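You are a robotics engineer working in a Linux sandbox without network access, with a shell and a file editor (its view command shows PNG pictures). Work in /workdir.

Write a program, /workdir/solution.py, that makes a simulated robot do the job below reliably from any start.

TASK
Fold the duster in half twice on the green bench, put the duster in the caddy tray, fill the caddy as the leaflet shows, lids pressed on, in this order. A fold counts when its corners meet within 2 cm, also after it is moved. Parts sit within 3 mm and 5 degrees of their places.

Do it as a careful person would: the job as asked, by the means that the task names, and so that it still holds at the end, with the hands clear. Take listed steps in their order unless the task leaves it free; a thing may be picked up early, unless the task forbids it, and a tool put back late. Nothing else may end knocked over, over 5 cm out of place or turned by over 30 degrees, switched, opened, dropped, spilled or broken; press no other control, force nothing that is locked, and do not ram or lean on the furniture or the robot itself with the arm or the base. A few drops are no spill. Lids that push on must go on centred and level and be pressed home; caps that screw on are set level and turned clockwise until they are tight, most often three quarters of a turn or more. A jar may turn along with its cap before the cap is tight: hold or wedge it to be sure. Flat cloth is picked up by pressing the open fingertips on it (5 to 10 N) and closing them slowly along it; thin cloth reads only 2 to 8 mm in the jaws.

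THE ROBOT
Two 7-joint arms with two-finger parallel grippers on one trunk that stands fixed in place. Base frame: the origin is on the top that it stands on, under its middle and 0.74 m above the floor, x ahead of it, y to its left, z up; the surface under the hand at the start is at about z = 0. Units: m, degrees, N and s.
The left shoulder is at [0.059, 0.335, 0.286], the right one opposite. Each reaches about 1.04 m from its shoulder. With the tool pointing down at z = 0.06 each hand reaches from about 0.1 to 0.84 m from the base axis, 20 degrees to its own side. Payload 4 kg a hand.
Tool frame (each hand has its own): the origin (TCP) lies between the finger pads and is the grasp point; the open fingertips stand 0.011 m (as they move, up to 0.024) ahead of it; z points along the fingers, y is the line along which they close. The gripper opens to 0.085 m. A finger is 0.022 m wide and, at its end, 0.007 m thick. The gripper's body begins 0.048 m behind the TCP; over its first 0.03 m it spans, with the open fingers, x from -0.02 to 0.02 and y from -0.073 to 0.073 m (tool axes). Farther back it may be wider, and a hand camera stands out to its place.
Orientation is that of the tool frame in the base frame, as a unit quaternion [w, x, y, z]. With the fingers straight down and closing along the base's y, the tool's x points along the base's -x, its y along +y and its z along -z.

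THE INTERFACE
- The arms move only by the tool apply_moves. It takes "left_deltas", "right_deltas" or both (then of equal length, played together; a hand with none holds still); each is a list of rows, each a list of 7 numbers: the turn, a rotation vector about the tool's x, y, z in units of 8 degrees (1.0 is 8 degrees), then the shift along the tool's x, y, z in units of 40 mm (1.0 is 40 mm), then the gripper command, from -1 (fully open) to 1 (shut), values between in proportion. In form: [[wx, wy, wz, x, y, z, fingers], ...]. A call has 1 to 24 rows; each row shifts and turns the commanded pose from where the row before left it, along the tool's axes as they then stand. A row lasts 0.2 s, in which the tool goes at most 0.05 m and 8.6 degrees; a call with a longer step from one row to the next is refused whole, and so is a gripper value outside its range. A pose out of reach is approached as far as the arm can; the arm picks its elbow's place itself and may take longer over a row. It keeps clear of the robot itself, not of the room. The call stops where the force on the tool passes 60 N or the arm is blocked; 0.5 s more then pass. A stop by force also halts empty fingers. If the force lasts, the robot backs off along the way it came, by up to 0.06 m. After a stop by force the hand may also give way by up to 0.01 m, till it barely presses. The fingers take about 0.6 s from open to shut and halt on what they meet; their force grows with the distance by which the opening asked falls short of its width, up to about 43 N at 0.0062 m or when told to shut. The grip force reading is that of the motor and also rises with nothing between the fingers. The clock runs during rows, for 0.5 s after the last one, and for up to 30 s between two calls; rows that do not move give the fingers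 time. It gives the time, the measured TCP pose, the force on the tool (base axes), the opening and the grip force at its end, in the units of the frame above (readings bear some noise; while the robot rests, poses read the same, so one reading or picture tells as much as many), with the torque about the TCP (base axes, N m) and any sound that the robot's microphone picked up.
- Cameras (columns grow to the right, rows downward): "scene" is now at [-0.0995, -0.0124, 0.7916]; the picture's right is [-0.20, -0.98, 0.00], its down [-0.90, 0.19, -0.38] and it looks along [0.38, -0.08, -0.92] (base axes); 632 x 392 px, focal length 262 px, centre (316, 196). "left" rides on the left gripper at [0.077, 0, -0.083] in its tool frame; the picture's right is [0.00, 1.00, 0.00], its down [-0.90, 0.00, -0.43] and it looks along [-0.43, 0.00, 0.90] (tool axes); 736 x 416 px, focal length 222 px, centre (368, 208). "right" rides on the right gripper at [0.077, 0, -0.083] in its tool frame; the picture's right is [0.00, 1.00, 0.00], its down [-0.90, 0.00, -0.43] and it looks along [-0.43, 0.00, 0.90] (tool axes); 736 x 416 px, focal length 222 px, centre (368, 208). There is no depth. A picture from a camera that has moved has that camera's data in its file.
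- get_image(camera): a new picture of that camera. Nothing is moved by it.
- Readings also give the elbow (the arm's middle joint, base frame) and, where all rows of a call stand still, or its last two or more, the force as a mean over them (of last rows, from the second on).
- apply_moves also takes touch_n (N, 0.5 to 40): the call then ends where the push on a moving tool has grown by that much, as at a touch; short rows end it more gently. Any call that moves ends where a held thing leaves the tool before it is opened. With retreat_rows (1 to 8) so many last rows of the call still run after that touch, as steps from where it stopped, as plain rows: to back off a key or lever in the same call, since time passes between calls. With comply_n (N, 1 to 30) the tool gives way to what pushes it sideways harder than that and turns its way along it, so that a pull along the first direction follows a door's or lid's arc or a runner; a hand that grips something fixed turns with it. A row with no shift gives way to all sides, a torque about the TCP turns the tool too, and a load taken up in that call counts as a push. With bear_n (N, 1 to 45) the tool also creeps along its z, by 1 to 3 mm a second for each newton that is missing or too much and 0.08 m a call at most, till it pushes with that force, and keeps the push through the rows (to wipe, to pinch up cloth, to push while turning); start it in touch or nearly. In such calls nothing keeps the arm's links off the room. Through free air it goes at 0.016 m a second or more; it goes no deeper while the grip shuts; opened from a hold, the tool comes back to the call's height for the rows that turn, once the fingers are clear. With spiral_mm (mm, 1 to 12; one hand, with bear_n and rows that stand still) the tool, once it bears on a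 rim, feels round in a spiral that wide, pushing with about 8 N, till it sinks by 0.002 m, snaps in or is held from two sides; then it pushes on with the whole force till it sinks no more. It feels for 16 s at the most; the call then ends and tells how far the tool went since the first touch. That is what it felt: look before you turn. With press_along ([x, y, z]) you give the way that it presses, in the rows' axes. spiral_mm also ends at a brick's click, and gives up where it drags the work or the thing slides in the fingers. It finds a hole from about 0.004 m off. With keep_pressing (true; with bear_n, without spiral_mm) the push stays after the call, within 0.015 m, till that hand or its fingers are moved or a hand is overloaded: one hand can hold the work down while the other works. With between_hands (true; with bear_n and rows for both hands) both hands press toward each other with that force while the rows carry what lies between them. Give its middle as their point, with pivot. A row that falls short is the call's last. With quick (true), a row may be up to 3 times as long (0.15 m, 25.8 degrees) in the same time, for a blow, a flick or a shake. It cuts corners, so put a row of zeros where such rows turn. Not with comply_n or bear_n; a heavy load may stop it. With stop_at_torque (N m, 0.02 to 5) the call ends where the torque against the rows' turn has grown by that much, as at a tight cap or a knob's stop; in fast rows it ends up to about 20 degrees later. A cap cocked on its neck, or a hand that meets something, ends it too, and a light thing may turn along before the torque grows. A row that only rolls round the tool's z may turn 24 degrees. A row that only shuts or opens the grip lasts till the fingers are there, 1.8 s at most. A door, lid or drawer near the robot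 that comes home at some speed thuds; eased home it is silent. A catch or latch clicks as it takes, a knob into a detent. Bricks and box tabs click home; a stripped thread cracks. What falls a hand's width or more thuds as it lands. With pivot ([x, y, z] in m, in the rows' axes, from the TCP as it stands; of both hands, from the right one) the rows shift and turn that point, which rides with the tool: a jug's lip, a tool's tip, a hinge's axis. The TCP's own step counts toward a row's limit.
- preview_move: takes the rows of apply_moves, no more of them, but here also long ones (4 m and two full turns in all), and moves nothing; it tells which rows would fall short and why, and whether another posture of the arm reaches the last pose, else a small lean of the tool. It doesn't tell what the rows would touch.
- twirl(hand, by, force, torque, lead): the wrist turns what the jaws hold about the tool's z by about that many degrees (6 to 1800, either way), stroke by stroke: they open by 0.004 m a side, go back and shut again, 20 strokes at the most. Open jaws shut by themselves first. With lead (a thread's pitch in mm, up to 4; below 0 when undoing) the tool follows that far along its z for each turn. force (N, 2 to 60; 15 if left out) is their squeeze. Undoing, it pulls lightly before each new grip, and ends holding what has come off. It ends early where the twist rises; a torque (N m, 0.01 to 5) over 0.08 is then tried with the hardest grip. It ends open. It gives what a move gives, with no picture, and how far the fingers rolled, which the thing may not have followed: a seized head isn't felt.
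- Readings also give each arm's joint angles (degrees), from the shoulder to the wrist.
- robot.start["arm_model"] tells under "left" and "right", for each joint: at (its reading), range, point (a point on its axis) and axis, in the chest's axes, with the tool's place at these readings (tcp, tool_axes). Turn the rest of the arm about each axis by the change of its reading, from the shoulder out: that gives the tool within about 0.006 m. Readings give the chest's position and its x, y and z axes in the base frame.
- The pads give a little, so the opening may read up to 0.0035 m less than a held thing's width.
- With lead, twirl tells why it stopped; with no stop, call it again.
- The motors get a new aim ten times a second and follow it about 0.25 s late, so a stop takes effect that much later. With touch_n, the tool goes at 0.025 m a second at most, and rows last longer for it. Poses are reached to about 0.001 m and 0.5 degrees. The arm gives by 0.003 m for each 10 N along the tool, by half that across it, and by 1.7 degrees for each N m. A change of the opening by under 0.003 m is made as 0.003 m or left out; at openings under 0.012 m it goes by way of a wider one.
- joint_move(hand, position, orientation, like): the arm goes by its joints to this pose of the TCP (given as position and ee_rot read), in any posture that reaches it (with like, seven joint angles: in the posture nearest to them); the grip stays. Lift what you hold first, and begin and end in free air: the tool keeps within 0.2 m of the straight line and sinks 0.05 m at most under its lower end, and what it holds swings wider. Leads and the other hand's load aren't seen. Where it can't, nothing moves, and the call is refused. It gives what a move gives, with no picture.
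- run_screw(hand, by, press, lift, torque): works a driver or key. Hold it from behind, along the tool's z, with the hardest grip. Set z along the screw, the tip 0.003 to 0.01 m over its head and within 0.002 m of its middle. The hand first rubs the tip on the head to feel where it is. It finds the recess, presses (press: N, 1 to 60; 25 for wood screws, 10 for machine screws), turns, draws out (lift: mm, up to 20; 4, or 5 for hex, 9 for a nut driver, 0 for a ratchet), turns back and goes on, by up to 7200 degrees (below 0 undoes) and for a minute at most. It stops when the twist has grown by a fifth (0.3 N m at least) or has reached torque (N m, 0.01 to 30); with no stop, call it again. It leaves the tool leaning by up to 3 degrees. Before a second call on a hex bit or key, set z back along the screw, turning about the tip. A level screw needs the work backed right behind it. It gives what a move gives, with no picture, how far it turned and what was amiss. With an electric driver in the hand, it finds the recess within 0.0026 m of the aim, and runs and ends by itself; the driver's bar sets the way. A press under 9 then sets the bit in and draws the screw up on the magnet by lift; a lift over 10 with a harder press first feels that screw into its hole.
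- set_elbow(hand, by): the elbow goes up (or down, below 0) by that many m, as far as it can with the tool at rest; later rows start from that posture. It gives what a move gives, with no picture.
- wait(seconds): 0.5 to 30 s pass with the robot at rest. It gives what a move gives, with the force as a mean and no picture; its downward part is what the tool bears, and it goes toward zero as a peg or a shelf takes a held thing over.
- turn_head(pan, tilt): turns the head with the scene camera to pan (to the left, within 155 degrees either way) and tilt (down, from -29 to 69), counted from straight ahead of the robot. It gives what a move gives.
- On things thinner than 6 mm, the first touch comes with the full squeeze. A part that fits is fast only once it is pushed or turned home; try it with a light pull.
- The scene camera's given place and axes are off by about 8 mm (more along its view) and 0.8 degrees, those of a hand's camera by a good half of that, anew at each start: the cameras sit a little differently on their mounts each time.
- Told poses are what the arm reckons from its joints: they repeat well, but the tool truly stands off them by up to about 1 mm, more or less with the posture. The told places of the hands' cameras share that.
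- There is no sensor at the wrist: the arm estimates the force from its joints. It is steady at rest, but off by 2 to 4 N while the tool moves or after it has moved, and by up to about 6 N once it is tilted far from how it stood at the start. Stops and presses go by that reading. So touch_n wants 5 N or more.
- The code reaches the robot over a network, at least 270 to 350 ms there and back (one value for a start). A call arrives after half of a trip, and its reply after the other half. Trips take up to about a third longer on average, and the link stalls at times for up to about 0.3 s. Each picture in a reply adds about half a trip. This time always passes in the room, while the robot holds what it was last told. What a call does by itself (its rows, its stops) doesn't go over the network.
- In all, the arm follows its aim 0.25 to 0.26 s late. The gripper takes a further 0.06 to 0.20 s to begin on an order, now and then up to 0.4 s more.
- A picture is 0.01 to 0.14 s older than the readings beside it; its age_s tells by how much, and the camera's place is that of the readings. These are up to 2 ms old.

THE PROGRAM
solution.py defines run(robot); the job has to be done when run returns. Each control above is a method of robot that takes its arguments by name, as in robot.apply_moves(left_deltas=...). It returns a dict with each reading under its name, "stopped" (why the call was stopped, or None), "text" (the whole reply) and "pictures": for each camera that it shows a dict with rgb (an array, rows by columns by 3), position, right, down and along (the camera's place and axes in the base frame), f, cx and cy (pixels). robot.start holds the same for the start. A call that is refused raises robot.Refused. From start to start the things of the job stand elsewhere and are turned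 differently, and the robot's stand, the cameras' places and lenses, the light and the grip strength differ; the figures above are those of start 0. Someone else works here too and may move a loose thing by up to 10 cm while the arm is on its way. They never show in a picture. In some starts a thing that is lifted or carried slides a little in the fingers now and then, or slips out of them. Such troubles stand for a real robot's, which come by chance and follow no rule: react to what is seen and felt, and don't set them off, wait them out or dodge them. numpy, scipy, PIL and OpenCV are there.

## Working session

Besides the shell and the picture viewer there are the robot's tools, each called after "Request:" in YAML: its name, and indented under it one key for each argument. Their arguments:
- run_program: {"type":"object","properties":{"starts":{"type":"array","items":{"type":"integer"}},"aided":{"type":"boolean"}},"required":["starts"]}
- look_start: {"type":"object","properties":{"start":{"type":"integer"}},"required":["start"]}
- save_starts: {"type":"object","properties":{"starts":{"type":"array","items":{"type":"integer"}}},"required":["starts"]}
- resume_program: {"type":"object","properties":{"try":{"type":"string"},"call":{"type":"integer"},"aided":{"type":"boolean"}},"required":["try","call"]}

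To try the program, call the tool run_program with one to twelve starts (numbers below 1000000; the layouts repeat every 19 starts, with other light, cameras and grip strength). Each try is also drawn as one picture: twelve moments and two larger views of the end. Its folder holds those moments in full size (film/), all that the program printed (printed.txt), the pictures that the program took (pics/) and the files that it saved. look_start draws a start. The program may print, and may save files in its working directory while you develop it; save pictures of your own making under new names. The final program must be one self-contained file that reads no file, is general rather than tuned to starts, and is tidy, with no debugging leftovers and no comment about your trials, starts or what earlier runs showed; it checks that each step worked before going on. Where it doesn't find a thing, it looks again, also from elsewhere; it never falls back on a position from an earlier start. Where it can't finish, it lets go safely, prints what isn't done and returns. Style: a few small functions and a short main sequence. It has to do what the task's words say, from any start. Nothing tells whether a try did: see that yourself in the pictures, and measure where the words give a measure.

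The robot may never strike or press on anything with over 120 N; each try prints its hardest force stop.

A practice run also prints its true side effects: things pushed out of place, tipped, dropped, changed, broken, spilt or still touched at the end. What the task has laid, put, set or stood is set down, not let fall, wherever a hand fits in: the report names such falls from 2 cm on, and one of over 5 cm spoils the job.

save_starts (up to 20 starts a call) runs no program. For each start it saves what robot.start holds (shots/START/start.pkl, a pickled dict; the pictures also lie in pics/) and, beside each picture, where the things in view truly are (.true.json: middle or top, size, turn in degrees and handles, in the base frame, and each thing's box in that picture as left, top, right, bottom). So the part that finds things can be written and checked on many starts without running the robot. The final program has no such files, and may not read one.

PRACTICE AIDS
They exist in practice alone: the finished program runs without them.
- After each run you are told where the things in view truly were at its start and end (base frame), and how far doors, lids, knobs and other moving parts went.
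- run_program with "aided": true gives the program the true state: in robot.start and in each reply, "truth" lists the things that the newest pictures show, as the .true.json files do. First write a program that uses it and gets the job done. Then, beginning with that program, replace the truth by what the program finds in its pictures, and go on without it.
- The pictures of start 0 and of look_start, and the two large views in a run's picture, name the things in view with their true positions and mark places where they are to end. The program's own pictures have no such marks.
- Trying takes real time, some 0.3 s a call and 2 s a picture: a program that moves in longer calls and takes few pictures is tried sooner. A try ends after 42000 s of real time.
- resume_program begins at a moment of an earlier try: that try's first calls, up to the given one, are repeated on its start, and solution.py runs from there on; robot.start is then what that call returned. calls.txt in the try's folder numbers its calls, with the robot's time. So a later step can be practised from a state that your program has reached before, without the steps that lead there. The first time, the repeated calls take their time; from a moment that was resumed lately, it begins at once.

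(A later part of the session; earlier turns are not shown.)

```bash
cd /workdir && wc -l src/*.py && cat src/85_cloth.py
```

```text
   120 src/10_geom.py
   117 src/20_arm.py
   252 src/30_rig.py
   117 src/40_see.py
   141 src/45_shape.py
    83 src/50_caddy.py
   157 src/55_parts.py
   157 src/60_plan.py
   176 src/70_fill.py
   251 src/80_cloth_see.py
   512 src/85_cloth.py
    66 src/90_main.py
  2149 total


# ---------------------------------------------------------------- handling the duster

TRAY = np.array([0, 0.079, 0.018])    # the middle of the tray's floor on the caddy


def beside(rig, x, y):
    """A place on the bench: x ahead of the robot, y to the left of the caddy's middle."""
    return np.array([x, rig.room.board[1, 3] + y, 0])


def on_bench(rig, view):
    return ground(rig, view.middle[None])[0] == 0


def in_tray(rig, points, margin=0.0):
    return (np.abs(apply(inv(rig.room.caddy), points) - TRAY)[..., :2] < np.add((0.092, 0.095), margin)).all(axis=-1)


def stand_back(rig, y):
    rig.travel("right", pose(apply(rig.room.board, (-0.04, y, 0.2)), downward(-120)))


def stand_aside(rig):
    rig.travel("left", pose(beside(rig, 0.42, 0.5) + 0.25 * Z, downward(250, 25)))


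def overview(rig, middle):
    """Look at the whole duster from two places above it."""
    stand_back(rig, min(0.05, middle[1] - rig.room.board[1, 3] - 0.33))
    rig.jaws({"left": FULL_OPEN})
    for _ in range(3):
        spots = [level(middle, 0.25) + (-0.025, y, 0) for y in (-0.06, 0.06)]
        pictures = []
        for spot in sorted(spots, key=lambda spot: norm(spot - rig.tool("left")[:3, 3])):
            rig.travel("left", pose(spot.clip((0.3, -1, 0), (0.48, 1, 1)), downward(200, -15)))
            pictures.append(look(rig, "left"))
        view = TopView(pictures, middle)
        if in_tray(rig, view.middle):
            view = TopView(pictures, middle, height=0.022, within=lambda points: in_tray(rig, points))
        if view.whole:
            return view
        middle = view.middle
    raise Trouble("the duster is partly hidden")


def holding(rig, holds, square=False):
    """Poses for a series of holds. The hands keep their slants, so they do not twist the cloth that they grip."""
    stances, shortfall = rig.stances(holds, square)
    if shortfall > 0.015:
        raise NoRoom("the hands have no room there")
    return stances


def upright(rig, tips, yaws, square=False):
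    """The poses that put the fingertips of the left hand, or of both, on these points from above."""
    return holding(rig, [{hand: (tip, yaw, 0, 0) for hand, tip, yaw in zip(HANDS, tips, yaws)}], square)[0]


def facing(line):
    """The yaw at which the left hand's fingers close across a line."""
    return (bearing(line) - 35) % 180 + 125


def abreast(middle, height, line, close, tilt=0):
    """A hold for both hands at the ends of a line from the right one to the left one. Close together, both cameras stand outside.

    A tilt moves the wrists to the right of that line."""
    left, right = level(middle, height) + np.outer([0.5, -0.5], line)
    if close:
        return {"left": (left, bearing(line) + 180, 6, -tilt), "right": (right, bearing(line), 6, tilt)}
    return {"left": (left, bearing(line) + 180, 3, -tilt), "right": (right, bearing(line) + 180, -3, -tilt)}


def tips_of(rig, hands=HANDS):
    return np.array([apply(rig.tool(h), Z * fingertip(0)) for h in hands])


def carry(rig, stances, speed=0.1):
    """Move through these poses, and make sure that the cloth is still held."""
    rig.glide({h: [s[h] for s in stances] for h in stances[0]}, speed)
    if min(rig.width(h) for h in stances[0]) < 0.0008:
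        raise Trouble("the duster is not in the fingers")


def come_down(rig, view, grips, onward, opening):
    """Bring the fingertips down on the cloth, unless it has moved since it was seen."""
    low = {h: shifted(f, Z * (0.005 + 0.011 * abs(f[2, 0]))) for h, f in grips.items()}
    rig.jaws(dict.fromkeys(grips, min(opening, 0.025)))
    apart = {h: 0.03 * unit(level(f[:3, 3] - np.mean(list(grips.values()), axis=0)[:3, 3])) for h, f in grips.items()}
    rig.line_up({h: [shifted(low[h], 0.05 * Z + apart[h]), low[h], *(s[h] for s in onward)] for h in grips})
    hand = min(grips)
    close = TopView([look(rig, hand)], apply(grips[hand], Z * fingertip(0)), 0.04)
    agreement = np.mean((view.at(view.mask, close.points(np.argwhere(close.seen))) > 0.5) == close.mask[close.seen])
    log('  agree', round(agreement, 2))
    if agreement < 0.75:
        raise Trouble("the duster has moved")
    rig.jaws(dict.fromkeys(grips, opening))
    rig.glide({h: [low[h] @ pose(Z * (fingertip(0) - fingertip(opening)))] for h in grips}, 0.08)


def rub(rig, hands, opening, force, goals=None):
    """Press the fingertips on the cloth and close or open them slowly along it; the hands may meanwhile move to given poses."""
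    start, count = rig.command(hands[0]), round(abs(rig.opening[hands[0]] - opening) / 0.0045)
    rig.opening.update(dict.fromkeys(hands, opening))
    rows = {h: np.c_[np.zeros((count + 4, 6)), np.pad(np.linspace(start, rig.command(h), count), (3, 1), "edge")] for h in hands}
    for hand in goals or ():
        move = inv(rig.tool(hand)) @ goals[hand]
        rows[hand][4:-1, :6] = np.r_[Rotation.from_matrix(move[:3, :3]).as_rotvec(degrees=True) / 8, move[:3, 3] / 0.04] / (count - 1)
    with suppress(Slipped):    # layers that shift between the fingers
        rig.play(rows, bear_n=force)


def shut_on(rig, hands, force, goals=None):
    rub(rig, hands, 0, force, goals)
    rig.play(dict.fromkeys(hands, [[0] * 6 + [1]]))
    log('  shut', rig.robot.n, [(rig.width(h), round(angle_between(rig.tool(h)[:3, 2], -Z))) for h in hands])
    if min(rig.width(h) for h in hands) < 0.0008:
        raise Trouble("the fingers closed on nothing")


def on_top(rig, hands, force):
    """The reading at which hands that now touch nothing will press with this force."""
    return force + max(0, *(-rig.force(h) @ rig.tool(h)[:3, 2] for h in hands))


def pinch(rig, view, grips, onward):
    """Bring the open fingertips down to the cloth and take hold of it."""
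    come_down(rig, view, grips, onward, 0.045)
    shut_on(rig, list(grips), 8)
    cnote(rig, 'pinched', grips)


def release(rig, stances, opening=0.016):
    """Open the fingers a little and move them off the cloth through these poses."""
    rig.jaws(dict.fromkeys(stances[0], opening), 3)
    try:
        rig.glide({h: [s[h] for s in stances] for h in stances[0]}, 0.05)
    except Slipped:    # cloth that still leant on a finger
        rig.glide({h: [s[h] for s in stances[-2:]] for h in stances[0]}, 0.05)


def stepped(stance, *steps):
    return [{hand: shifted(frame, step) for hand, frame in stance.items()} for step in steps]


def wipe(rig, stance, speed):
    """Press the shut fingertips on the cloth, move them to these poses, and lift them off."""
    rig.play(dict.fromkeys(stance, [[0] * 6 + [1]] * 6), bear_n=8)
    rig.glide({h: [frame] for h, frame in stance.items()}, speed, bear_n=8)
    rig.glide({h: [shifted(rig.tool(h), 0.07 * Z)] for h in stance}, 0.08)


def drag_along(rig, view, spot, goal):
    """Draw a spot of the duster along the bench."""
    if ground(rig, spot[None])[0] > 0:
        raise NoRoom("that part of the duster is not on the bench")
    start, end = (upright(rig, [level(p, 0.001)], [facing(spot - view.middle)]) for p in (spot, goal))
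    come_down(rig, view, start, [end], 0)
    wipe(rig, end, 0.09)


def square_up(rig, view):
    """Press the shut fingertips of both hands on the duster's shorter diagonal, and stretch it until the duster is square."""
    way = unit(min(view.quad[[1, 2]] - view.quad[[3, 0]], key=norm))
    start, end = holding(rig, [abreast(view.middle + (0.02 + pull / 2) * way, 0.001, (0.29 + pull) * way, close=False)
                               for pull in (0, min(0.005 + 0.7 * view.skew, 0.024))])
    come_down(rig, view, start, [end], 0)
    log(f'ACT Q{view.skew * 1000:.0f}')
    wipe(rig, end, 0.02)
    return view.middle


def corner_on_top(rig, view):
    """Look closely at the far side of a heap for a corner that stands free on it."""
    pictures = []
    for y in (0.04, -0.01, -0.06):
        rig.travel("left", pose(level(view.middle, 0.1) + (0.02, y, 0), downward(190)))
        pictures.append(look(rig, "left"))
    return next((c for c in raised_corners(pictures) if c.point[0] > view.middle[0] and view.at(grown(view.mask, 6), c.point) > 0.5), None)


def peel(rig, corner):
    """Take a corner off the top of the heap, without what lies under it, and draw it out."""
    tip, inward = corner.point, unit(corner.sides.sum(axis=0))
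    goal = beside(rig, rig.room.board[0, 3] + 0.245, 0.58)
    way, yaw = unit(level(goal - tip)), bearing(inward) % 360
    path = [(tip + 0.008 * inward + 0.05 * Z, yaw), (tip + 0.008 * inward - 0.012 * Z, yaw), (tip + 0.04 * Z, yaw),
            (level(tip + 0.04 * way, 0.09), (yaw + 215) / 2), (level(tip + 0.1 * way, 0.09), 215),
            (level(goal - 0.04 * way, 0.025), 215), (level(goal, 0.01), 215)]
    above, grip, *moves = holding(rig, [{"left": (*hold, 0, 0)} for hold in path])
    off = stepped(moves[-1], 0.012 * way, 0.02 * (way + Z), 0.02 * way + 0.06 * Z)
    rig.jaws({"left": 0.04})
    rig.line_up({"left": [stance["left"] for stance in (above, grip, *moves, *off)]})
    rig.glide({"left": [grip["left"]]}, 0.04)
    rig.jaws({"left": 0}, 6)
    log('ACT P' + mm([rig.width('left') * 10]))
    cnote(rig, f'shut {mm(tip)} {yaw:.0f}', ['left'])
    carry(rig, moves, 0.08)
    release(rig, off)
    return goal - 0.16 * way


def draw_out(rig, view):
    """Draw the duster along by a corner, which pulls out what lies loose or trails under it. A heap is drawn away from the robot."""
    with suppress(NoRoom):
        if view.heaped and view.middle[0] < 0.46 and (corner := corner_on_top(rig, view)):
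            return peel(rig, corner)
        if view.flaws == 1 and view.area > 0.97 and view.skew > 0.005:
            return square_up(rig, view)
    places = [(0.65, 0.35), (0.65, 0.56), (0.28, 0.56), (0.26, 0.35)] + ([(0.25, 0.265)] if view.open else [(0.28, 0.23), (0.42, 0.23)])
    goals = [beside(rig, *place) for place in places]
    choices = [(corner, goal, 1.6 if corner.hemmed else 0.6 + 0.4 * view.hemmed_at(corner.point)) for corner in view.corners for goal in goals]
    choices += [(view.corner_towards(unit(level(goal - view.middle))), goal, 0.3) for goal in goals]
    choices += [(corner, (corner.point + 0.12 * unit(corner.point - view.middle)).clip(beside(rig, 0.25, y), beside(rig, 0.66, 0.58)), 1.6)
                for corner in view.corners if corner.hemmed and view.open for y in (0.25, 0.31)]

    def promise(corner, goal, worth):
        way = level(goal - corner.point)
        outward = np.interp(angle_between(way, corner.point - view.middle), [50 + 30 * view.heaped, 90], [1, 0])
        loose = 5 + 1000 * view.slack(corner) if view.open else 50 + 300 * view.heaped * unit(way)[0]
        return worth * outward * (loose + np.maximum(-view.folds() @ unit(way), 0).sum()) * min(norm(way), 0.24)

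    for corner, goal, _ in sorted(choices, key=lambda choice: -promise(*choice))[:12]:
        with suppress(NoRoom):
            log('  drag', mm(corner.point[:2] - beside(rig, 0, 0)[:2]), mm(goal[:2] - beside(rig, 0, 0)[:2]))
            drag_along(rig, view, corner.point + 0.014 * unit(corner.sides.sum(axis=0)), goal)
            return level(goal) + 0.13 * unit(level(view.middle - goal))
    raise NoRoom("the duster is out of reach")


def hang(rig, view):
    """Lift the duster where the fingers have room, best near a true corner, till it falls open, and trail it onto the bench."""
    inside = ndimage.distance_transform_edt(view.mask)
    spots = view.points(np.argwhere(inside > min(22, inside.max() / 2))[::20])
    aim = next((corner.point for corner in view.corners if corner.hemmed), beside(rig, 0.3, 0.4))
    spot = spots[np.argmax(rig.gaps(spots[:, None] * [1, 1, 0] + 0.05 * Z, 0).clip(max=0.045) - 0.02 * norm(aim - spots))]
    spot = level(spot, ground(rig, spot[None])[0] + 0.04)
    trail = [(beside(rig, x, 0.41) + z * Z, 270, 0, 0) for x, z in ((0.26, 0.39), (0.27, 0.335), (0.56, 0.04), (0.6, 0.012))]
    above, *moves = (holding(rig, [{"left": hold}])[0] for hold in [(spot, 200, 0, 0), (level(spot, 0.15), 200, 0, 0), *trail])
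    rig.jaws({"left": 0.035})
    rig.travel("left", above["left"], *(move["left"] for move in moves))
    rig.glide({"left": [shifted(above["left"], -0.055 * Z)]}, 0.015, touch_n=6)
    shut_on(rig, ["left"], 7)
    log('ACT H' + mm([rig.width('left') * 10]))
    carry(rig, moves[:2], 0.15)
    carry(rig, moves[2:], 0.12)
    release(rig, stepped(moves[-1], 0.06 * Z), 0.025)
    return beside(rig, 0.46, 0.4)


def edge_pairs(view, fussy):
    """Pairs of corners or of other points on one edge, for the left and the right hand. The best come first."""
    ends, pairs = [c for c in view.corners if c.hemmed], []
    if not (fussy and view.heaped):
        ends += view.hem_ends()
    for left, right in itertools.permutations(ends, 2):
        line, whole = left.point - right.point, left.hemmed and right.hemmed
        (a, a_in), (b, b_in) = left.sides_by(-line), right.sides_by(line)
        if (0.115 + 0.015 * fussy < norm(line) < 0.31 and -10 < bearing(line) < 150 and max(angle_between([a, -b], -line)) < 40
                and a_in @ b_in > 0 and (whole or view.one_hem(left.point, right.point))):
            if (plain := view.plain(left, a, a_in) and view.plain(right, b, b_in)) or not fussy:
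                pairs.append((abs(bearing(line) - 90) / 100 - 0.2 * a_in[0] - 2 * plain - whole - 6 * norm(line), left, right))
    return [pair[1:] for pair in sorted(pairs, key=lambda pair: pair[0])[:10]]


def stretch(rig, held, widest):
    """Part the hands until the cloth between them is taut; gives a span that is just short of that."""
    if not rig.glide({h: [frame] for h, frame in held(widest).items()}, 0.02, touch_n=7):
        return widest
    span = norm(np.subtract(*tips_of(rig))) - 0.008
    carry(rig, [held(span)])
    return span


def smooth_out(rig, hands, step):
    """Open the pinches on the bench, so that the fingertips wipe them flat."""
    rub(rig, hands, 0.045, on_top(rig, hands, 4), {h: shifted(rig.tool(h), step) for h in hands})
    with suppress(Slipped):
        rig.glide({h: [shifted(rig.tool(h), 0.02 * Z)] for h in hands}, 0.05)
    rig.glide({h: [raised(rig.tool(h), 0.085)] for h in hands}, 0.08)


def turn_out(rig, view, fold, way, length):
    """Lift the duster beside a tucked corner and sweep it inward, so that the bench turns the corner out; then draw it back.

    A mere dog-ear springs open when it is pinched crosswise."""
    across = np.cross(Z, way)
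    inset, height, sweep, lines = (0.026, 0.042, 0.05, [way, across]) if length > 0.022 else (0.032, 0.02, 0.012, [across])
    spots = level(fold) - inset * way + np.outer(sorted(np.arange(-0.04, 0.041, 0.002), key=abs), across)
    spot = spots[np.argmax(view.at(view.mask, spots[:, None] + np.outer([-0.03, 0.03], across)).min(axis=1))]
    path = (0, 0), (0, height), (-0.4 * sweep, 0.55 * height), (-sweep, 0.008), (0.025, 0.008), (0.02, 0.005)
    for line in lines if ground(rig, spot[None])[0] == 0 else ():
        with suppress(NoRoom):
            grip, *moves = holding(rig, [{"left": (spot + out * way + z * Z, facing(line), 0, 0)} for out, z in path], square=True)
            pinch(rig, view, grip, moves)
            log(f'ACT T{length * 1000:.0f}' + 'x' * (line is across) + mm([rig.width('left') * 10]))
            for leg in (moves[:1], moves[1:3], moves[3:]):
                carry(rig, leg, 0.05)
            smooth_out(rig, ["left"], 0 * way)
            return view.middle + 0.02 * way
    log('ACT noT')
    raise NoRoom("the tucked corner is out of reach")


def spread(rig, view, left, right):
    """Hang the duster up by two points near one edge, and lay it out flat.

    If it is tucked under, it is laid on its other face, where the tucks fall open.
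    Otherwise the hands go back a little at the end, so that the edge falls forward."""
    line, over = left.point - right.point, view.tucked_under
    sides = np.array([left.sides_by(-line), right.sides_by(line)])
    tips = np.array([level(left.point), level(right.point)]) + 0.02 * sides[:, 0] + 0.045 * sides[:, 1]
    whole, close, first = left.hemmed and right.hemmed, norm(tips[0] - tips[1]) < 0.125, norm(tips[0] - tips[1])
    first, widest = np.clip(first, 0.15 * whole, 0.244), 0.244
    yaws = np.array([bearing(line) + (bearing(side) - bearing(line) + 90) % 180 + 90 for side in sides[:, 0]]) - [0, 180 * close]
    way = heading(5 + 180 * over) * np.sign(np.cross(line, sides[:, 1].sum(axis=0))[2])
    start = np.minimum(beside(rig, 0.44, 0.455), (1, 0.305, 0)) - 0.195 * way
    landing = [(0.275, 0.03), (0.28, 0.012)] if over else [(0.275, 0.042), (0.272, 0.03), (0.247, 0.006)]

    def held(span, *path):
        return holding(rig, [abreast(start + gone * way, height, span * heading(95), close) for gone, height in path], square=len(path) > 1)

    def top(span):
        return held(span, (0, 0.282))[0]

    def down(span):
        return [*(held(span, point)[0] for point in ((0.005, 0.242), (0.04, 0.217), (0.08, 0.187))), *held(span, (0.235, 0.055), *landing)]

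    midway = holding(rig, [abreast((tips.mean(axis=0) + start) / 2, 0.19, first * unit(unit(line) + Y), close)])[0]
    up = [upright(rig, tips + 0.04 * Z, yaws), midway, top(first)]
    onward = [*up, top(widest), *down(widest), *stepped(down(widest)[-1], 0.025 * way)]
    pinch(rig, view, upright(rig, tips, yaws, square=True), onward)
    log('ACT', ('S' if whole else f's{first * 100:.0f}') + 'F' * over + f"{'+' if way[0] > 0 else '-'}" + mm([rig.width(h) * 10 for h in HANDS]))
    carry(rig, up, 0.12)
    moves = down(stretch(rig, top, widest) if first < widest - 0.01 else widest)
    cnote(rig, f'up {first:.3f} {way[0]:.0f}', HANDS)
    carry(rig, moves)
    if over:
        release(rig, stepped(moves[-1], 0.02 * way, 0.03 * way + 0.02 * Z, 0.03 * way + 0.07 * Z))
    else:
        smooth_out(rig, HANDS, 0.022 * way)
    return start + 0.18 * way


def halving(rig, tips, end, angle):
    """Poses that grip the cloth at both ends of a line across its middle, lift it, lay it down on its side, and leave it.

    It lands at a slant and is dragged to its end, so that its layers stay taut."""
    middle, line, back = tips.mean(axis=0), tips[0] - tips[1], heading(angle + 90)
    start, close, turned = end + 0.19 * back, norm(line) < 0.135, norm(line) * heading(angle)
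    trail = (0.19, 0.165, 17), (0.18, 0.142, 17), (0.125, 0.12, 17), (0.095, 0.096, 25), (0.04, 0.04, 35), (0, 0.013, 35)
    path = [(middle, 0, line, 0), (middle, 0.05, line, 0), ((middle + start) / 2, 0.17, line, 8),
            (start, 0.17, norm(line) * unit(line + turned), 17), *((end + left * back, height, turned, tilt) for left, height, tilt in trail)]
    grips, *moves = holding(rig, [abreast(*place, close, tilt) for *place, tilt in path], square=True)
    log('  leans', [round(np.degrees(np.arcsin(f[:3, 2] @ unit(line)))) for f in grips.values()])
    return grips, moves[:4], moves[4:], stepped(moves[-1], -0.022 * back, 0.02 * Z - 0.022 * back, 0.06 * Z)


def lay(rig, up, down, off):
    carry(rig, up)
    cnote(rig, 'hung', HANDS)
    carry(rig, down, 0.08)
    cnote(rig, 'laid', HANDS)
    release(rig, off)


def fold_once(rig, view):
    """Fold the duster in half: pick it up by both ends of its middle line, and lay it down on its side."""
    ends, end = view.middle_line, np.minimum(beside(rig, 0.425, 0.4), (1, 0.243, 0))
    grips, up, down, off = halving(rig, ends + np.outer([-0.02, 0.02], unit(ends[0] - ends[1])), end, 45)
    pinch(rig, view, grips, up + down + off)
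    lay(rig, up, down, off)
    return end + 0.06 * heading(120)


def take_both_layers(rig, grips):
    """Pinch the doubled duster at its crease, and lift that to start a ridge in both layers for the other hand.

    That hand takes as little cloth as will do, since a wide pinch makes the top layer bulge."""
    def move(hand, height):
        rig.glide({hand: [shifted(grips[hand], height * Z)]}, 0.05)

    move("left", 0.045)
    shut_on(rig, ["right"], on_top(rig, ["right"], 7))
    for opening in (0.039, 0.039, 0.044):
        rig.jaws({"left": opening})
        for step in (("right", 0.03), ("right", 0.003), ("left", 0.005)):
            move(*step)
        shut_on(rig, ["left"], force := on_top(rig, ["left"], 5))
        move("left", 0.015)
        cnote(rig, 'pinched', HANDS)
        log('ACT G' + mm([opening, *hem_distances(look(rig, "left"), tips_of(rig)), rig.width('left') * 10]))
        if rig.width("left") > 0.003:
            return
        move("left", 0.003)
        rub(rig, ["left"], 0.045, force)
        move("left", 0.045)
    raise Trouble("the fingers hold only one layer of the duster")


def fold_again(rig, view):
    """Fold the doubled duster across."""
    ends = (view.quad + np.roll(view.quad, -1, axis=0))[np.argsort(view.size)[2:]] / 2
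    ends, end = ends[np.argsort(ends @ view.folds().sum(axis=0))], beside(rig, (rig.room.board[0, 3] + 0.39) / 2, 0.31)
    log('ACT sk%.1f' % (1000 * (lower_middle(view, ends[0], unit(ends[1] - ends[0])) - ends[0]) @ heading(45)))
    grips, up, down, off = halving(rig, ends + np.outer([-0.025, 0.012], unit(ends[0] - ends[1])), end, 88)
    come_down(rig, view, grips, up + down + off, 0.045)
    take_both_layers(rig, grips)
    lay(rig, up, down, off)
    return end + 0.06 * heading(170)


def stow(rig, view):
    """Draw the folded duster into the tray by the corner at which all its layers are joined."""
    corner = view.quad[np.argmax(view.quad @ view.folds().sum(axis=0))]
    way = unit(level(corner - view.middle))

    def held(point, height, angle, tilt):
        return {"right": (level(point, height), angle + 270, 0, -tilt)}

    path = (-0.1, 0.175, 0.09, -70, 20), (-0.08, 0.072, 0.09, -62, 25), (0.002, 0.031, 0.06, -34, 28), (0.05, 0.022, 0.031, -38, 25)
    grip, shut, *moves = holding(rig, [held(corner - 0.009 * way, 0, bearing(way), 9), held(corner - 0.027 * way, 0.005, bearing(way), 20),
                                       held(corner, 0.03, bearing(way), 15),
                                       *(held(apply(rig.room.caddy, (x, y, 0)), *rest) for x, y, *rest in path)], square=True)
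    off = stepped(moves[-1], 0.008 * heading(-45), 0.012 * heading(-45) + 0.02 * Z, 0.06 * Z)
    stand_aside(rig)
    come_down(rig, view, grip, moves + off, 0.042)
    shut_on(rig, ["right"], 8, shut)
    carry(rig, moves[:3], 0.08)
    carry(rig, moves[3:], 0.07)
    cnote(rig, 'laid', ["right"], 'right')
    release(rig, off)
    return apply(rig.room.caddy, TRAY)


def put_down(rig):
    """Lower whatever the fingers still hold, and let go of it."""
    with suppress(Trouble):
        if hands := [h for h in HANDS if rig.opening[h] == 0 and rig.width(h) > 0.0008]:
            if (drop := tips_of(rig, hands)[:, 2].min() - 0.012) > 0.003:
                rig.glide({h: [shifted(rig.tool(h), -drop * Z)] for h in hands}, 0.025, touch_n=6)
    for hand in HANDS:
        let_go(rig, hand)


def lift_open(rig, view, afresh=False):
    """Open the duster by lifting it: by one edge if there is one to be had, and else, to start afresh, by any spot."""
    if on_bench(rig, view) and not afresh:
        for pair in edge_pairs(view, fussy=True) + edge_pairs(view, fussy=False):
            with suppress(NoRoom):
                return spread(rig, view, *pair)
    with suppress(NoRoom):
        return hang(rig, view)
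    return draw_out(rig, view)


def flatten_and_fold(rig, view, attempt):
    """Drag the duster about and turn out its corners for as long as that helps, and fold it once it lies flat. Else lift it."""
    widest, idle, turns = view.area, 0, 0
    while on_bench(rig, view):
        if view.middle_line is not None and view.flaws <= (idle > 2) * (1 + (attempt > 14)):
            with suppress(NoRoom):
                return fold_once(rig, view)
        if idle > (2 if view.open and view.hem_depth < 0.02 else 0):
            break
        for tuck in view.tucks() if idle and turns < 3 else ():
            with suppress(NoRoom):
                view = overview(rig, turn_out(rig, view, *tuck))
                vnote(rig, view)
                widest, idle, turns = 0, 0, turns + 1
                break
        with suppress(NoRoom):
            view = overview(rig, draw_out(rig, view))
            vnote(rig, view)
        widest, idle = max(widest, view.area), 0 if view.area > widest + 0.03 else idle + 1
    return lift_open(rig, view, afresh=attempt % 4 == 3 and not view.open)


def advance(rig, view, attempt):
    """Take the next step with the duster, going by how it lies. Gives where it should be afterwards."""
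    if view.layers and on_bench(rig, view):
        with suppress(NoRoom):
            return stow(rig, view) if view.layers == 4 else fold_again(rig, view)
    return flatten_and_fold(rig, view, attempt)


def spot_duster(rig):
    """Roughly where the duster is, by the head's camera."""
    for pan in (None, 25, -25, 60, -60):
        if pan:
            rig.state = rig.robot.turn_head(pan=pan, tilt=66)
        with suppress(Trouble):
            return TopView([look(rig, "scene")], beside(rig, 0.42, 0.1), 0.65).middle
    raise Trouble("the duster is not in view")


def do_duster(rig, middle):
    """Spread the duster, fold it twice and put it in the tray; what is seen to have gone wrong is done again."""
    for attempt in range(24):
        try:
            middle, view = None, overview(rig, spot_duster(rig) if middle is None else middle)
            vnote(rig, view)
            if view.layers == 4 and in_tray(rig, view.middle, -0.06):
                return
            middle = advance(rig, view, attempt)
        except Trouble as trouble:
            log('TROUBLE', trouble)
            print(f"duster: {trouble}; trying again")
            put_down(rig)
    raise Trouble("the duster is not folded and in the tray")
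```

```bash
cd /workdir && cat src/80_cloth_see.py && cat src/90_main.py
```

```text
# ---------------------------------------------------------------- seeing the duster

SIDE = 0.292
CELL = 0.001


@dataclass
class Corner:
    """A corner of the duster's outline, with the directions of the two sides that leave it."""
    point: np.ndarray
    sides: np.ndarray
    hemmed: bool = False

    def sides_by(self, direction):
        """Its sides, first the hem that runs more nearly in this direction."""
        return self.sides[np.argsort(-self.sides @ direction)] if self.hemmed else self.sides


def redness(rgb):
    """How much of the hem's colour there is; nothing for any mix of yellow and green."""
    return rgb @ np.float32([1.67, -2.4, 1.15]) / (rgb[..., 0] + 0.15)


def meeting(points, directions):
    """The points at which two lines come closest to each other."""
    along = np.linalg.lstsq(directions.T * [1, -1], points[1] - points[0], rcond=None)[0]
    return points + along[:, None] * directions


def right_angles(picture):
    """The places at which two straight hems meet squarely, as if they lay a little above the bench."""
    hem = (redness(cv2.GaussianBlur(picture.rgb, (0, 0), 0.7)) > 0.25) & (picture.free > 0)
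    for ring in cv2.findContours(hem.astype(np.uint8), cv2.RETR_LIST, cv2.CHAIN_APPROX_NONE)[0]:
        ring = picture.on_level(ring[:, 0], 0.03)
        middles, ends = (np.array([np.roll(ring, k, axis=0), np.roll(ring, -k, axis=0)]) - ring for k in (12, 24))
        spread, straight = angle_between(*ends), angle_between(middles, ends).max(axis=0) < 14
        tips = (spread == ndimage.minimum_filter1d(spread, 25, mode="wrap")) & (np.cross(*ends)[:, 2] < 0)
        for i in np.flatnonzero(tips & straight & (np.abs(spread - 82) < 36)):
            yield Corner(ring[i], unit(ends[:, i]), True)


def raised_corners(pictures):
    """The true corners of the duster that any two of these pictures show standing clear of the bench."""
    sightings = [(picture.camera[:3, 3], corner) for picture in pictures for corner in right_angles(picture)]
    for (eye, a), (other_eye, b) in itertools.combinations(sightings, 2):
        tips = meeting(np.array([eye, other_eye]), np.array([a.point - eye, b.point - other_eye]))
        if norm(tips[0] - tips[1]) < 0.003 and 0.015 < tips[0, 2] < 0.08 and angle_between(a.sides, b.sides).max() < 30:
            yield Corner(tips.mean(axis=0), unit(a.sides + b.sides), True)


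class TopView:
    """The duster seen from straight above. What is not at the given height shifts between pictures and drops out."""

    def __init__(self, pictures, middle, reach=0.3, height=0.002, within=lambda points: True):
        steps = np.arange(-reach, reach, CELL)
        self.origin = level(middle, height) - [reach, reach, 0]
        grid = level(middle, height) + np.stack(np.meshgrid(steps, steps, [0], indexing="ij"), -1)[:, :, 0]
        pixels = [p.project(grid) for p in pictures]
        seen = np.array([grown(p.free, -2)[p.cells(px)] for p, px in zip(pictures, pixels)])
        rgb = np.array([sample(cv2.GaussianBlur(p.rgb, (0, 0), 0.5), px) for p, px in zip(pictures, pixels)])
        warmth = np.where(seen, (np.maximum(rgb[..., 0], 1.22 * rgb[..., 1]) + 0.04) / (rgb[..., 2] + 0.04), 9).min(axis=0)
        beside = ndimage.minimum_filter(cv2.blur(warmth, (5, 5)), 13)
        warm = (warmth > np.minimum(1.15 + 0.72 * beside, 2.45)) & grown(grown(warmth > 2.45, -2), 7) & seen.any(axis=0)
        found = blobs(grown(grown(warm & within(grid), -1), 1), 600)
        if not found:
            raise Trouble("the duster is not in view")
        self.mask = ndimage.binary_fill_holes(grown(grown(found[0], 4), -4))
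        self.whole = np.pad(seen.any(axis=0)[3:-3, 3:-3], 3)[grown(self.mask, 3)].all()
        self.seen = seen.any(axis=0)
        self.flat_hem = np.where(seen, redness(rgb), 1).min(axis=0)
        self.any_hem = np.where(seen, redness(rgb), 0).max(axis=0)
        self.light = np.where(seen, rgb[..., 1] / np.median(rgb[:, self.mask, 1], axis=1)[:, None, None], 9).min(axis=0)
        self.middle = self.points(np.argwhere(self.mask)).mean(axis=0)
        self.area = self.mask.sum() * (CELL / SIDE) ** 2    # as a share of the flat duster's
        self.heaped, self.open = self.area < 0.35, self.area > 0.6
        ring = max(cv2.findContours(self.mask.astype(np.uint8), cv2.RETR_EXTERNAL, cv2.CHAIN_APPROX_NONE)[0], key=len)
        ring = ndimage.gaussian_filter1d(self.points(ring[:, 0, ::-1]), 1.5, axis=0, mode="wrap")
        run = np.r_[0, np.cumsum(norm(np.diff(ring, axis=0)))]
        self.outline = np.transpose([np.interp(np.arange(0, run[-1], CELL), run, column) for column in ring.T])

    def points(self, cells):
        return self.origin + np.c_[cells * CELL, np.zeros(len(cells))]

    def at(self, image, points):
        return sample(image, (points - self.origin)[..., 1::-1] / CELL)

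    def corner(self, i, near, far):
        """Where the outline's stretches from near to far cells before and after its point i meet."""
        ends = self.outline[(i + np.array([[near, far], [-near, -far]])) % len(self.outline)]
        sides = unit(ends[:, 1] - ends[:, 0])
        return Corner(meeting(ends[:, 0], sides)[0], sides)

    def corner_towards(self, direction):
        return self.corner(np.argmax(self.outline @ direction), 14, 45)

    @cached_property
    def corners(self):
        """The outline's right-angled corners. A hemmed one is a true corner of the cloth that lies flat on the bench."""
        steps = unit(self.outline - np.roll(self.outline, 12, axis=0))
        bend = np.cross(steps, np.roll(steps, -12, axis=0))[:, 2]
        corners = []
        for i in np.flatnonzero((bend > 0.75) & (bend == ndimage.maximum_filter1d(bend, 25, mode="wrap"))):
            corner = self.corner(i, 5, 19)
            along, depth = np.meshgrid(np.arange(0.005, 0.02, 0.002), np.arange(0.001, 0.006, 0.001))
            hem = [self.at(self.flat_hem, corner.point + along[..., None] * a + depth[..., None] * b).max(axis=0).mean()
                   for a, b in (corner.sides, corner.sides[::-1])]
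            hemmed = self.hemmed_at(corner.point) if self.open else min(hem) > max(0.22, 0.65 * max(hem))
            if abs(angle_between(*corner.sides) - 95) < 18 and norm(corner.point - self.outline[i]) < 0.006:
                corners.append(replace(corner, hemmed=hemmed))
        return corners

    @cached_property
    def quad(self):
        """Where four straight sides fitted to the outline meet: near right, near left, far left and far right."""
        centre, _, angle = cv2.minAreaRect(np.float32(self.outline[:, :2] / CELL))
        local = ((self.outline - level(centre) * CELL) @ turn(Z, (angle + 45) % 90 - 45))[:, :2]
        local /= local.max(axis=0)
        lines = []
        for k, sign in ((1, -1), (0, -1), (1, 1), (0, 1)):
            side = self.outline[(sign * local[:, k] > np.abs(local[:, 1 - k])) & (np.abs(local[:, 1 - k]) < 0.85)]
            dx, dy, x, y = cv2.fitLine(np.float32(side[:, :2] / CELL), cv2.DIST_HUBER, 0, 0.01, 0.01).ravel()
            lines.append(np.cross((x, y, 1), (dx, dy, 0)))
        meetings = np.cross(lines, np.roll(lines, -1, axis=0))
        return meetings / meetings[:, 2:] * [CELL, CELL, 0]

    @property
    def size(self):
        """The lengths of the near, left, far and right side."""
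        return norm(np.roll(self.quad, -1, axis=0) - self.quad)

    @property
    def skew(self):
        """By how much the diagonals differ."""
        return np.ptp(norm(self.quad[:2] - self.quad[2:]))

    @property
    def waviness(self):
        """How far the outline strays from the straight sides, away from the corners."""
        ends = np.roll(self.quad, -1, axis=0)
        off = np.abs(np.cross(unit(ends - self.quad), self.outline[:, None] - ends)[..., 2]).min(axis=1)
        return off[norm(self.outline[:, None] - self.quad).min(axis=1) > 0.03].max(initial=0)

    @cached_property
    def hem_depth(self):
        """How far inside the outline a hem lies at most."""
        depth = ndimage.distance_transform_edt(self.mask)[self.any_hem > 0.25]
        return np.sort(np.r_[np.zeros(20), depth])[-20] * CELL

    @cached_property
    def rim(self):
        """For each millimetre of the outline its outward normal, and whether it shows a hem."""
        normals = np.cross(unit(np.roll(self.outline, -4, axis=0) - np.roll(self.outline, 4, axis=0)), Z)
        hem = np.max([self.at(self.any_hem, self.outline - inset * normals) for inset in np.arange(-0.002, 0.008, 0.001)], axis=0)
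        return normals, hem > 0.2

    def hemmed_at(self, point):
        return np.roll(self.rim[1], 19 - np.argmin(norm(self.outline - point)))[:39].mean() > 0.88

    def folds(self):
        """The normals of those parts of the outline that show no hem."""
        return self.rim[0][~self.rim[1]]

    def slack(self, corner):
        """By how much the distances from a corner to the other true corners fall short of those in a flat duster."""
        spans = np.array([norm(other.point - corner.point) for other in self.corners if other.hemmed and other is not corner])
        return np.maximum(SIDE * np.sqrt(1 + (spans > 1.1 * SIDE)) - spans, 0).sum() * corner.hemmed

    @property
    def flaws(self):
        """2 if a corner is missing, 1 if the duster is only creased or pulled out of square, 0 if it lies quite flat."""
        return 2 if sum(corner.hemmed for corner in self.corners) < 4 else int(self.area < 0.988 or self.skew > 0.005)

    @property
    def tucked_under(self):
        """Whether the duster lies open, with folds in its outline but no flap on top."""
        return bool(self.open and self.hem_depth < 0.02 and len(self.folds()) > 25)

    def tucks(self):
        """For each corner that lies under the open duster: the nearest point of its fold, the way out, and the fold's length."""
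        seen = np.array([c.point for c in self.corners if c.hemmed])
        if not self.open or self.hem_depth > 0.02 or len(seen) < 2:
            return
        quarters = np.round([(bearing(p - self.middle) - bearing(seen[0] - self.middle)) / 90 for p in seen]).astype(int) % 4
        square = np.array([heading(90 * k) for k in range(4)]) * SIDE / np.sqrt(2)
        model, found = square[quarters] - square[quarters].mean(axis=0), seen - seen.mean(axis=0)
        square = square @ turn(Z, bearing((np.sum(model * found), np.cross(model, found)[:, 2].sum()))).T
        places = square + (seen - square[quarters]).mean(axis=0)
        if norm(places[quarters] - seen).max() < 0.02:
            for k in set(range(4)) - set(quarters):
                fold = self.outline[np.argmin(norm(self.outline - places[k]))]
                if 0.005 < norm(places[k] - fold) < 0.045:
                    yield fold, unit(places[k] - fold + 0.05 * square[k]), CELL * np.sum(norm(self.outline[~self.rim[1]] - fold) < 0.03)

    def hem_ends(self):
        """Where straight stretches of hem begin along the outline, as if the cloth had corners there."""
        normals, hemmed = self.rim
        for sign in (1, -1):
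            ahead = (np.arange(len(hemmed))[:, None] + sign * np.arange(40)) % len(hemmed)
            outward = unit(normals[ahead].sum(axis=1))
            straight = (hemmed[ahead] & (angle_between(normals[ahead], outward[:, None]) < 35)).mean(axis=1) > 0.85
            for i in np.flatnonzero(straight & ~np.roll(straight, sign)):
                for j in ahead[i, [16, 36]]:
                    yield Corner(self.outline[j], np.array([sign * np.cross(Z, outward[j]), -outward[j]]))

    def one_hem(self, a, b):
        """Whether the outline runs as one hem, fairly straight, between these two of its points."""
        i, j = sorted(np.argmin(norm(self.outline - point)) for point in (a, b))
        between = min(self.rim[1][i:j], np.r_[self.rim[1][j:], self.rim[1][:i]], key=len)
        return between.mean() > 0.8 and norm(a - b) > 0.85 * CELL * len(between)

    def plain(self, corner, along, inward):
        """Whether the cloth shows no other edge or fold where a pinch beside a corner would take it."""
        depths = np.arange(0.014, 0.07, 0.002)[:, None]
        patch = corner.point + depths * inward + np.arange(0.014, 0.03, 0.002)[:, None, None] * along
        beyond = corner.point + depths * inward - (0.005 + 0.25 * depths) * along
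        shading = self.at(self.light, patch).mean(axis=0)
        return (self.at(self.mask, patch).min() > 0.5 and self.at(self.any_hem, patch).max() < 0.25
                and np.abs(shading[3:] - shading[:-3]).max() < 0.07 and not (corner.hemmed and self.at(self.mask, beyond).any()))

    def flat_from(self, edge, sides):
        """Whether a whole edge lies flat, and the sides that leave it in these directions do so to beyond their middles."""
        along, inward, steps = unit(edge[1] - edge[0]), unit(sides.sum(axis=0)), np.linspace(0, 1, 60)[:, None]

        def border(image, inset):
            a, b = edge + inset * (inward + [along, -along])
            return self.at(image, np.concatenate([a + 0.165 * steps * sides[0], b + 0.165 * steps * sides[1], a + steps * (b - a)]))

        hem = np.max([border(self.any_hem, inset) for inset in np.arange(-0.003, 0.009, 0.001)], axis=0)
        shading = self.at(self.light, edge[0] + steps * (edge[1] - edge[0]) + np.arange(0.012, 0.11, 0.002)[:, None, None] * inward)
        return (abs(norm(edge[1] - edge[0]) - SIDE) < 0.012 and np.abs(angle_between(sides, along) - 90).max() < 7
                and border(self.mask, 0.008).min() > 0.5 > border(self.mask, -0.008).max() and np.mean(hem > 0.2) > 0.92
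                and np.median(np.abs(shading[3:] - shading[:-3]).max(axis=0)) < 0.14)

    @cached_property
    def middle_line(self):
        """The ends of the line for the first fold, if one half of the duster lies flat; else None."""
        for edge, other in (self.quad[[[2, 3], [1, 0]]], self.quad[[[1, 0], [2, 3]]]):
            if self.flat_from(edge, unit(other - edge)):
                return edge + SIDE / 2 * unit(other - edge)
        return None

    @cached_property
    def layers(self):
        """2 or 4 if the duster lies neatly folded once or twice; else None."""
        for layers, sizes, short in ((2, (1, 1, 2, 2), 0.021), (4, (1, 1, 1, 1), 0.016)):
            if (self.waviness < 0.012 and self.hem_depth < short
                    and np.abs(np.sort(self.size) - np.multiply(sizes, SIDE / 2) - 0.003).max() < 0.014):
                return layers
        return None


# ---------------------------------------------------------------- the job

def spot_caddy(rig):
    """Roughly where the caddy is, by the head's camera."""
    for pan in (None, -20, 20, -55, 55):
        if pan:
            rig.state = rig.robot.turn_head(pan=pan, tilt=66)
        with suppress(Trouble):
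            return search_station([look(rig, "scene")], (0.42, -0.1, 0), 0.3, 0.012)
    raise Trouble("the caddy is not in view")


def take_bearings(rig, hand, doubt):
    """Look at the caddy from several sides, to learn where it is and how the hand's camera sits. Gives the pictures."""
    for lower in (0, 0.015, -0.02):
        pictures, tools = zip(*[(view(rig, hand, np.subtract(place, (0, 0, lower, 0, 0))), rig.tool(hand)) for place in SURVEY[hand]])
        with suppress(Trouble):
            if doubt > 0.01:
                rig.room.caddy = search_station(pictures, rig.room.caddy[:3, 3], 0.04, 0.004)
            calibrate(rig, hand, pictures, tools, doubt)
            return pictures
    raise Trouble(f"the caddy is not clearly seen by the {hand} hand")


def look_round(rig):
    """Find the caddy, the leaflet and the parts. Gives where the duster is."""
    caddy = spot_caddy(rig)
    rig.room, rig.parts = Room(caddy, caddy), leaflet_parts()
    duster = spot_duster(rig)
    clear_of_shelf = (caddy[0, 3] + 0.02, 1, 1)
    rig.glide({h: [pose(np.minimum(level(rig.tool(h)[:3, 3], 0.24), clear_of_shelf), downward())] for h in HANDS})
    rig.travel("left", pose(beside(rig, 0.4, 0.5) + 0.2 * Z, downward(0, -15)))
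    pictures = take_bearings(rig, "right", 0.02)
    find_leaflet(rig.room, pictures)
    survey(rig, rig.parts, pictures)
    stand_back(rig, -0.3)
    take_bearings(rig, "left", 0.0005)
    rig.travel("left", pose(level(duster, 0.25) - 0.06 * Y, downward(200, -15)))
    return duster


def fill_caddy(rig):
    """Put every part in its place, in the leaflet's order."""
    stand_aside(rig)
    survey(rig, rig.parts, views(rig, SURVEY[HAND]))
    for part in rig.parts:
        fit_part(rig, part)
    let_go(rig, HAND)
    xnote(rig)


def run(robot):
    robot = Spy(robot)  #dev
    rig, left_to_do = Rig(robot), "fold the duster and put it in the tray, fill the caddy"
    try:
        do_duster(rig, look_round(rig))
        left_to_do = "fill the caddy"
        fill_caddy(rig)
        print("The duster lies folded in the tray and the caddy is filled.")
    except Trouble as trouble:
        log('END', trouble)
        put_down(rig)
        print(f"Not done: {left_to_do} ({trouble}).")
    except Exception: import traceback; log('CRASH', traceback.format_exc())  #dev
```

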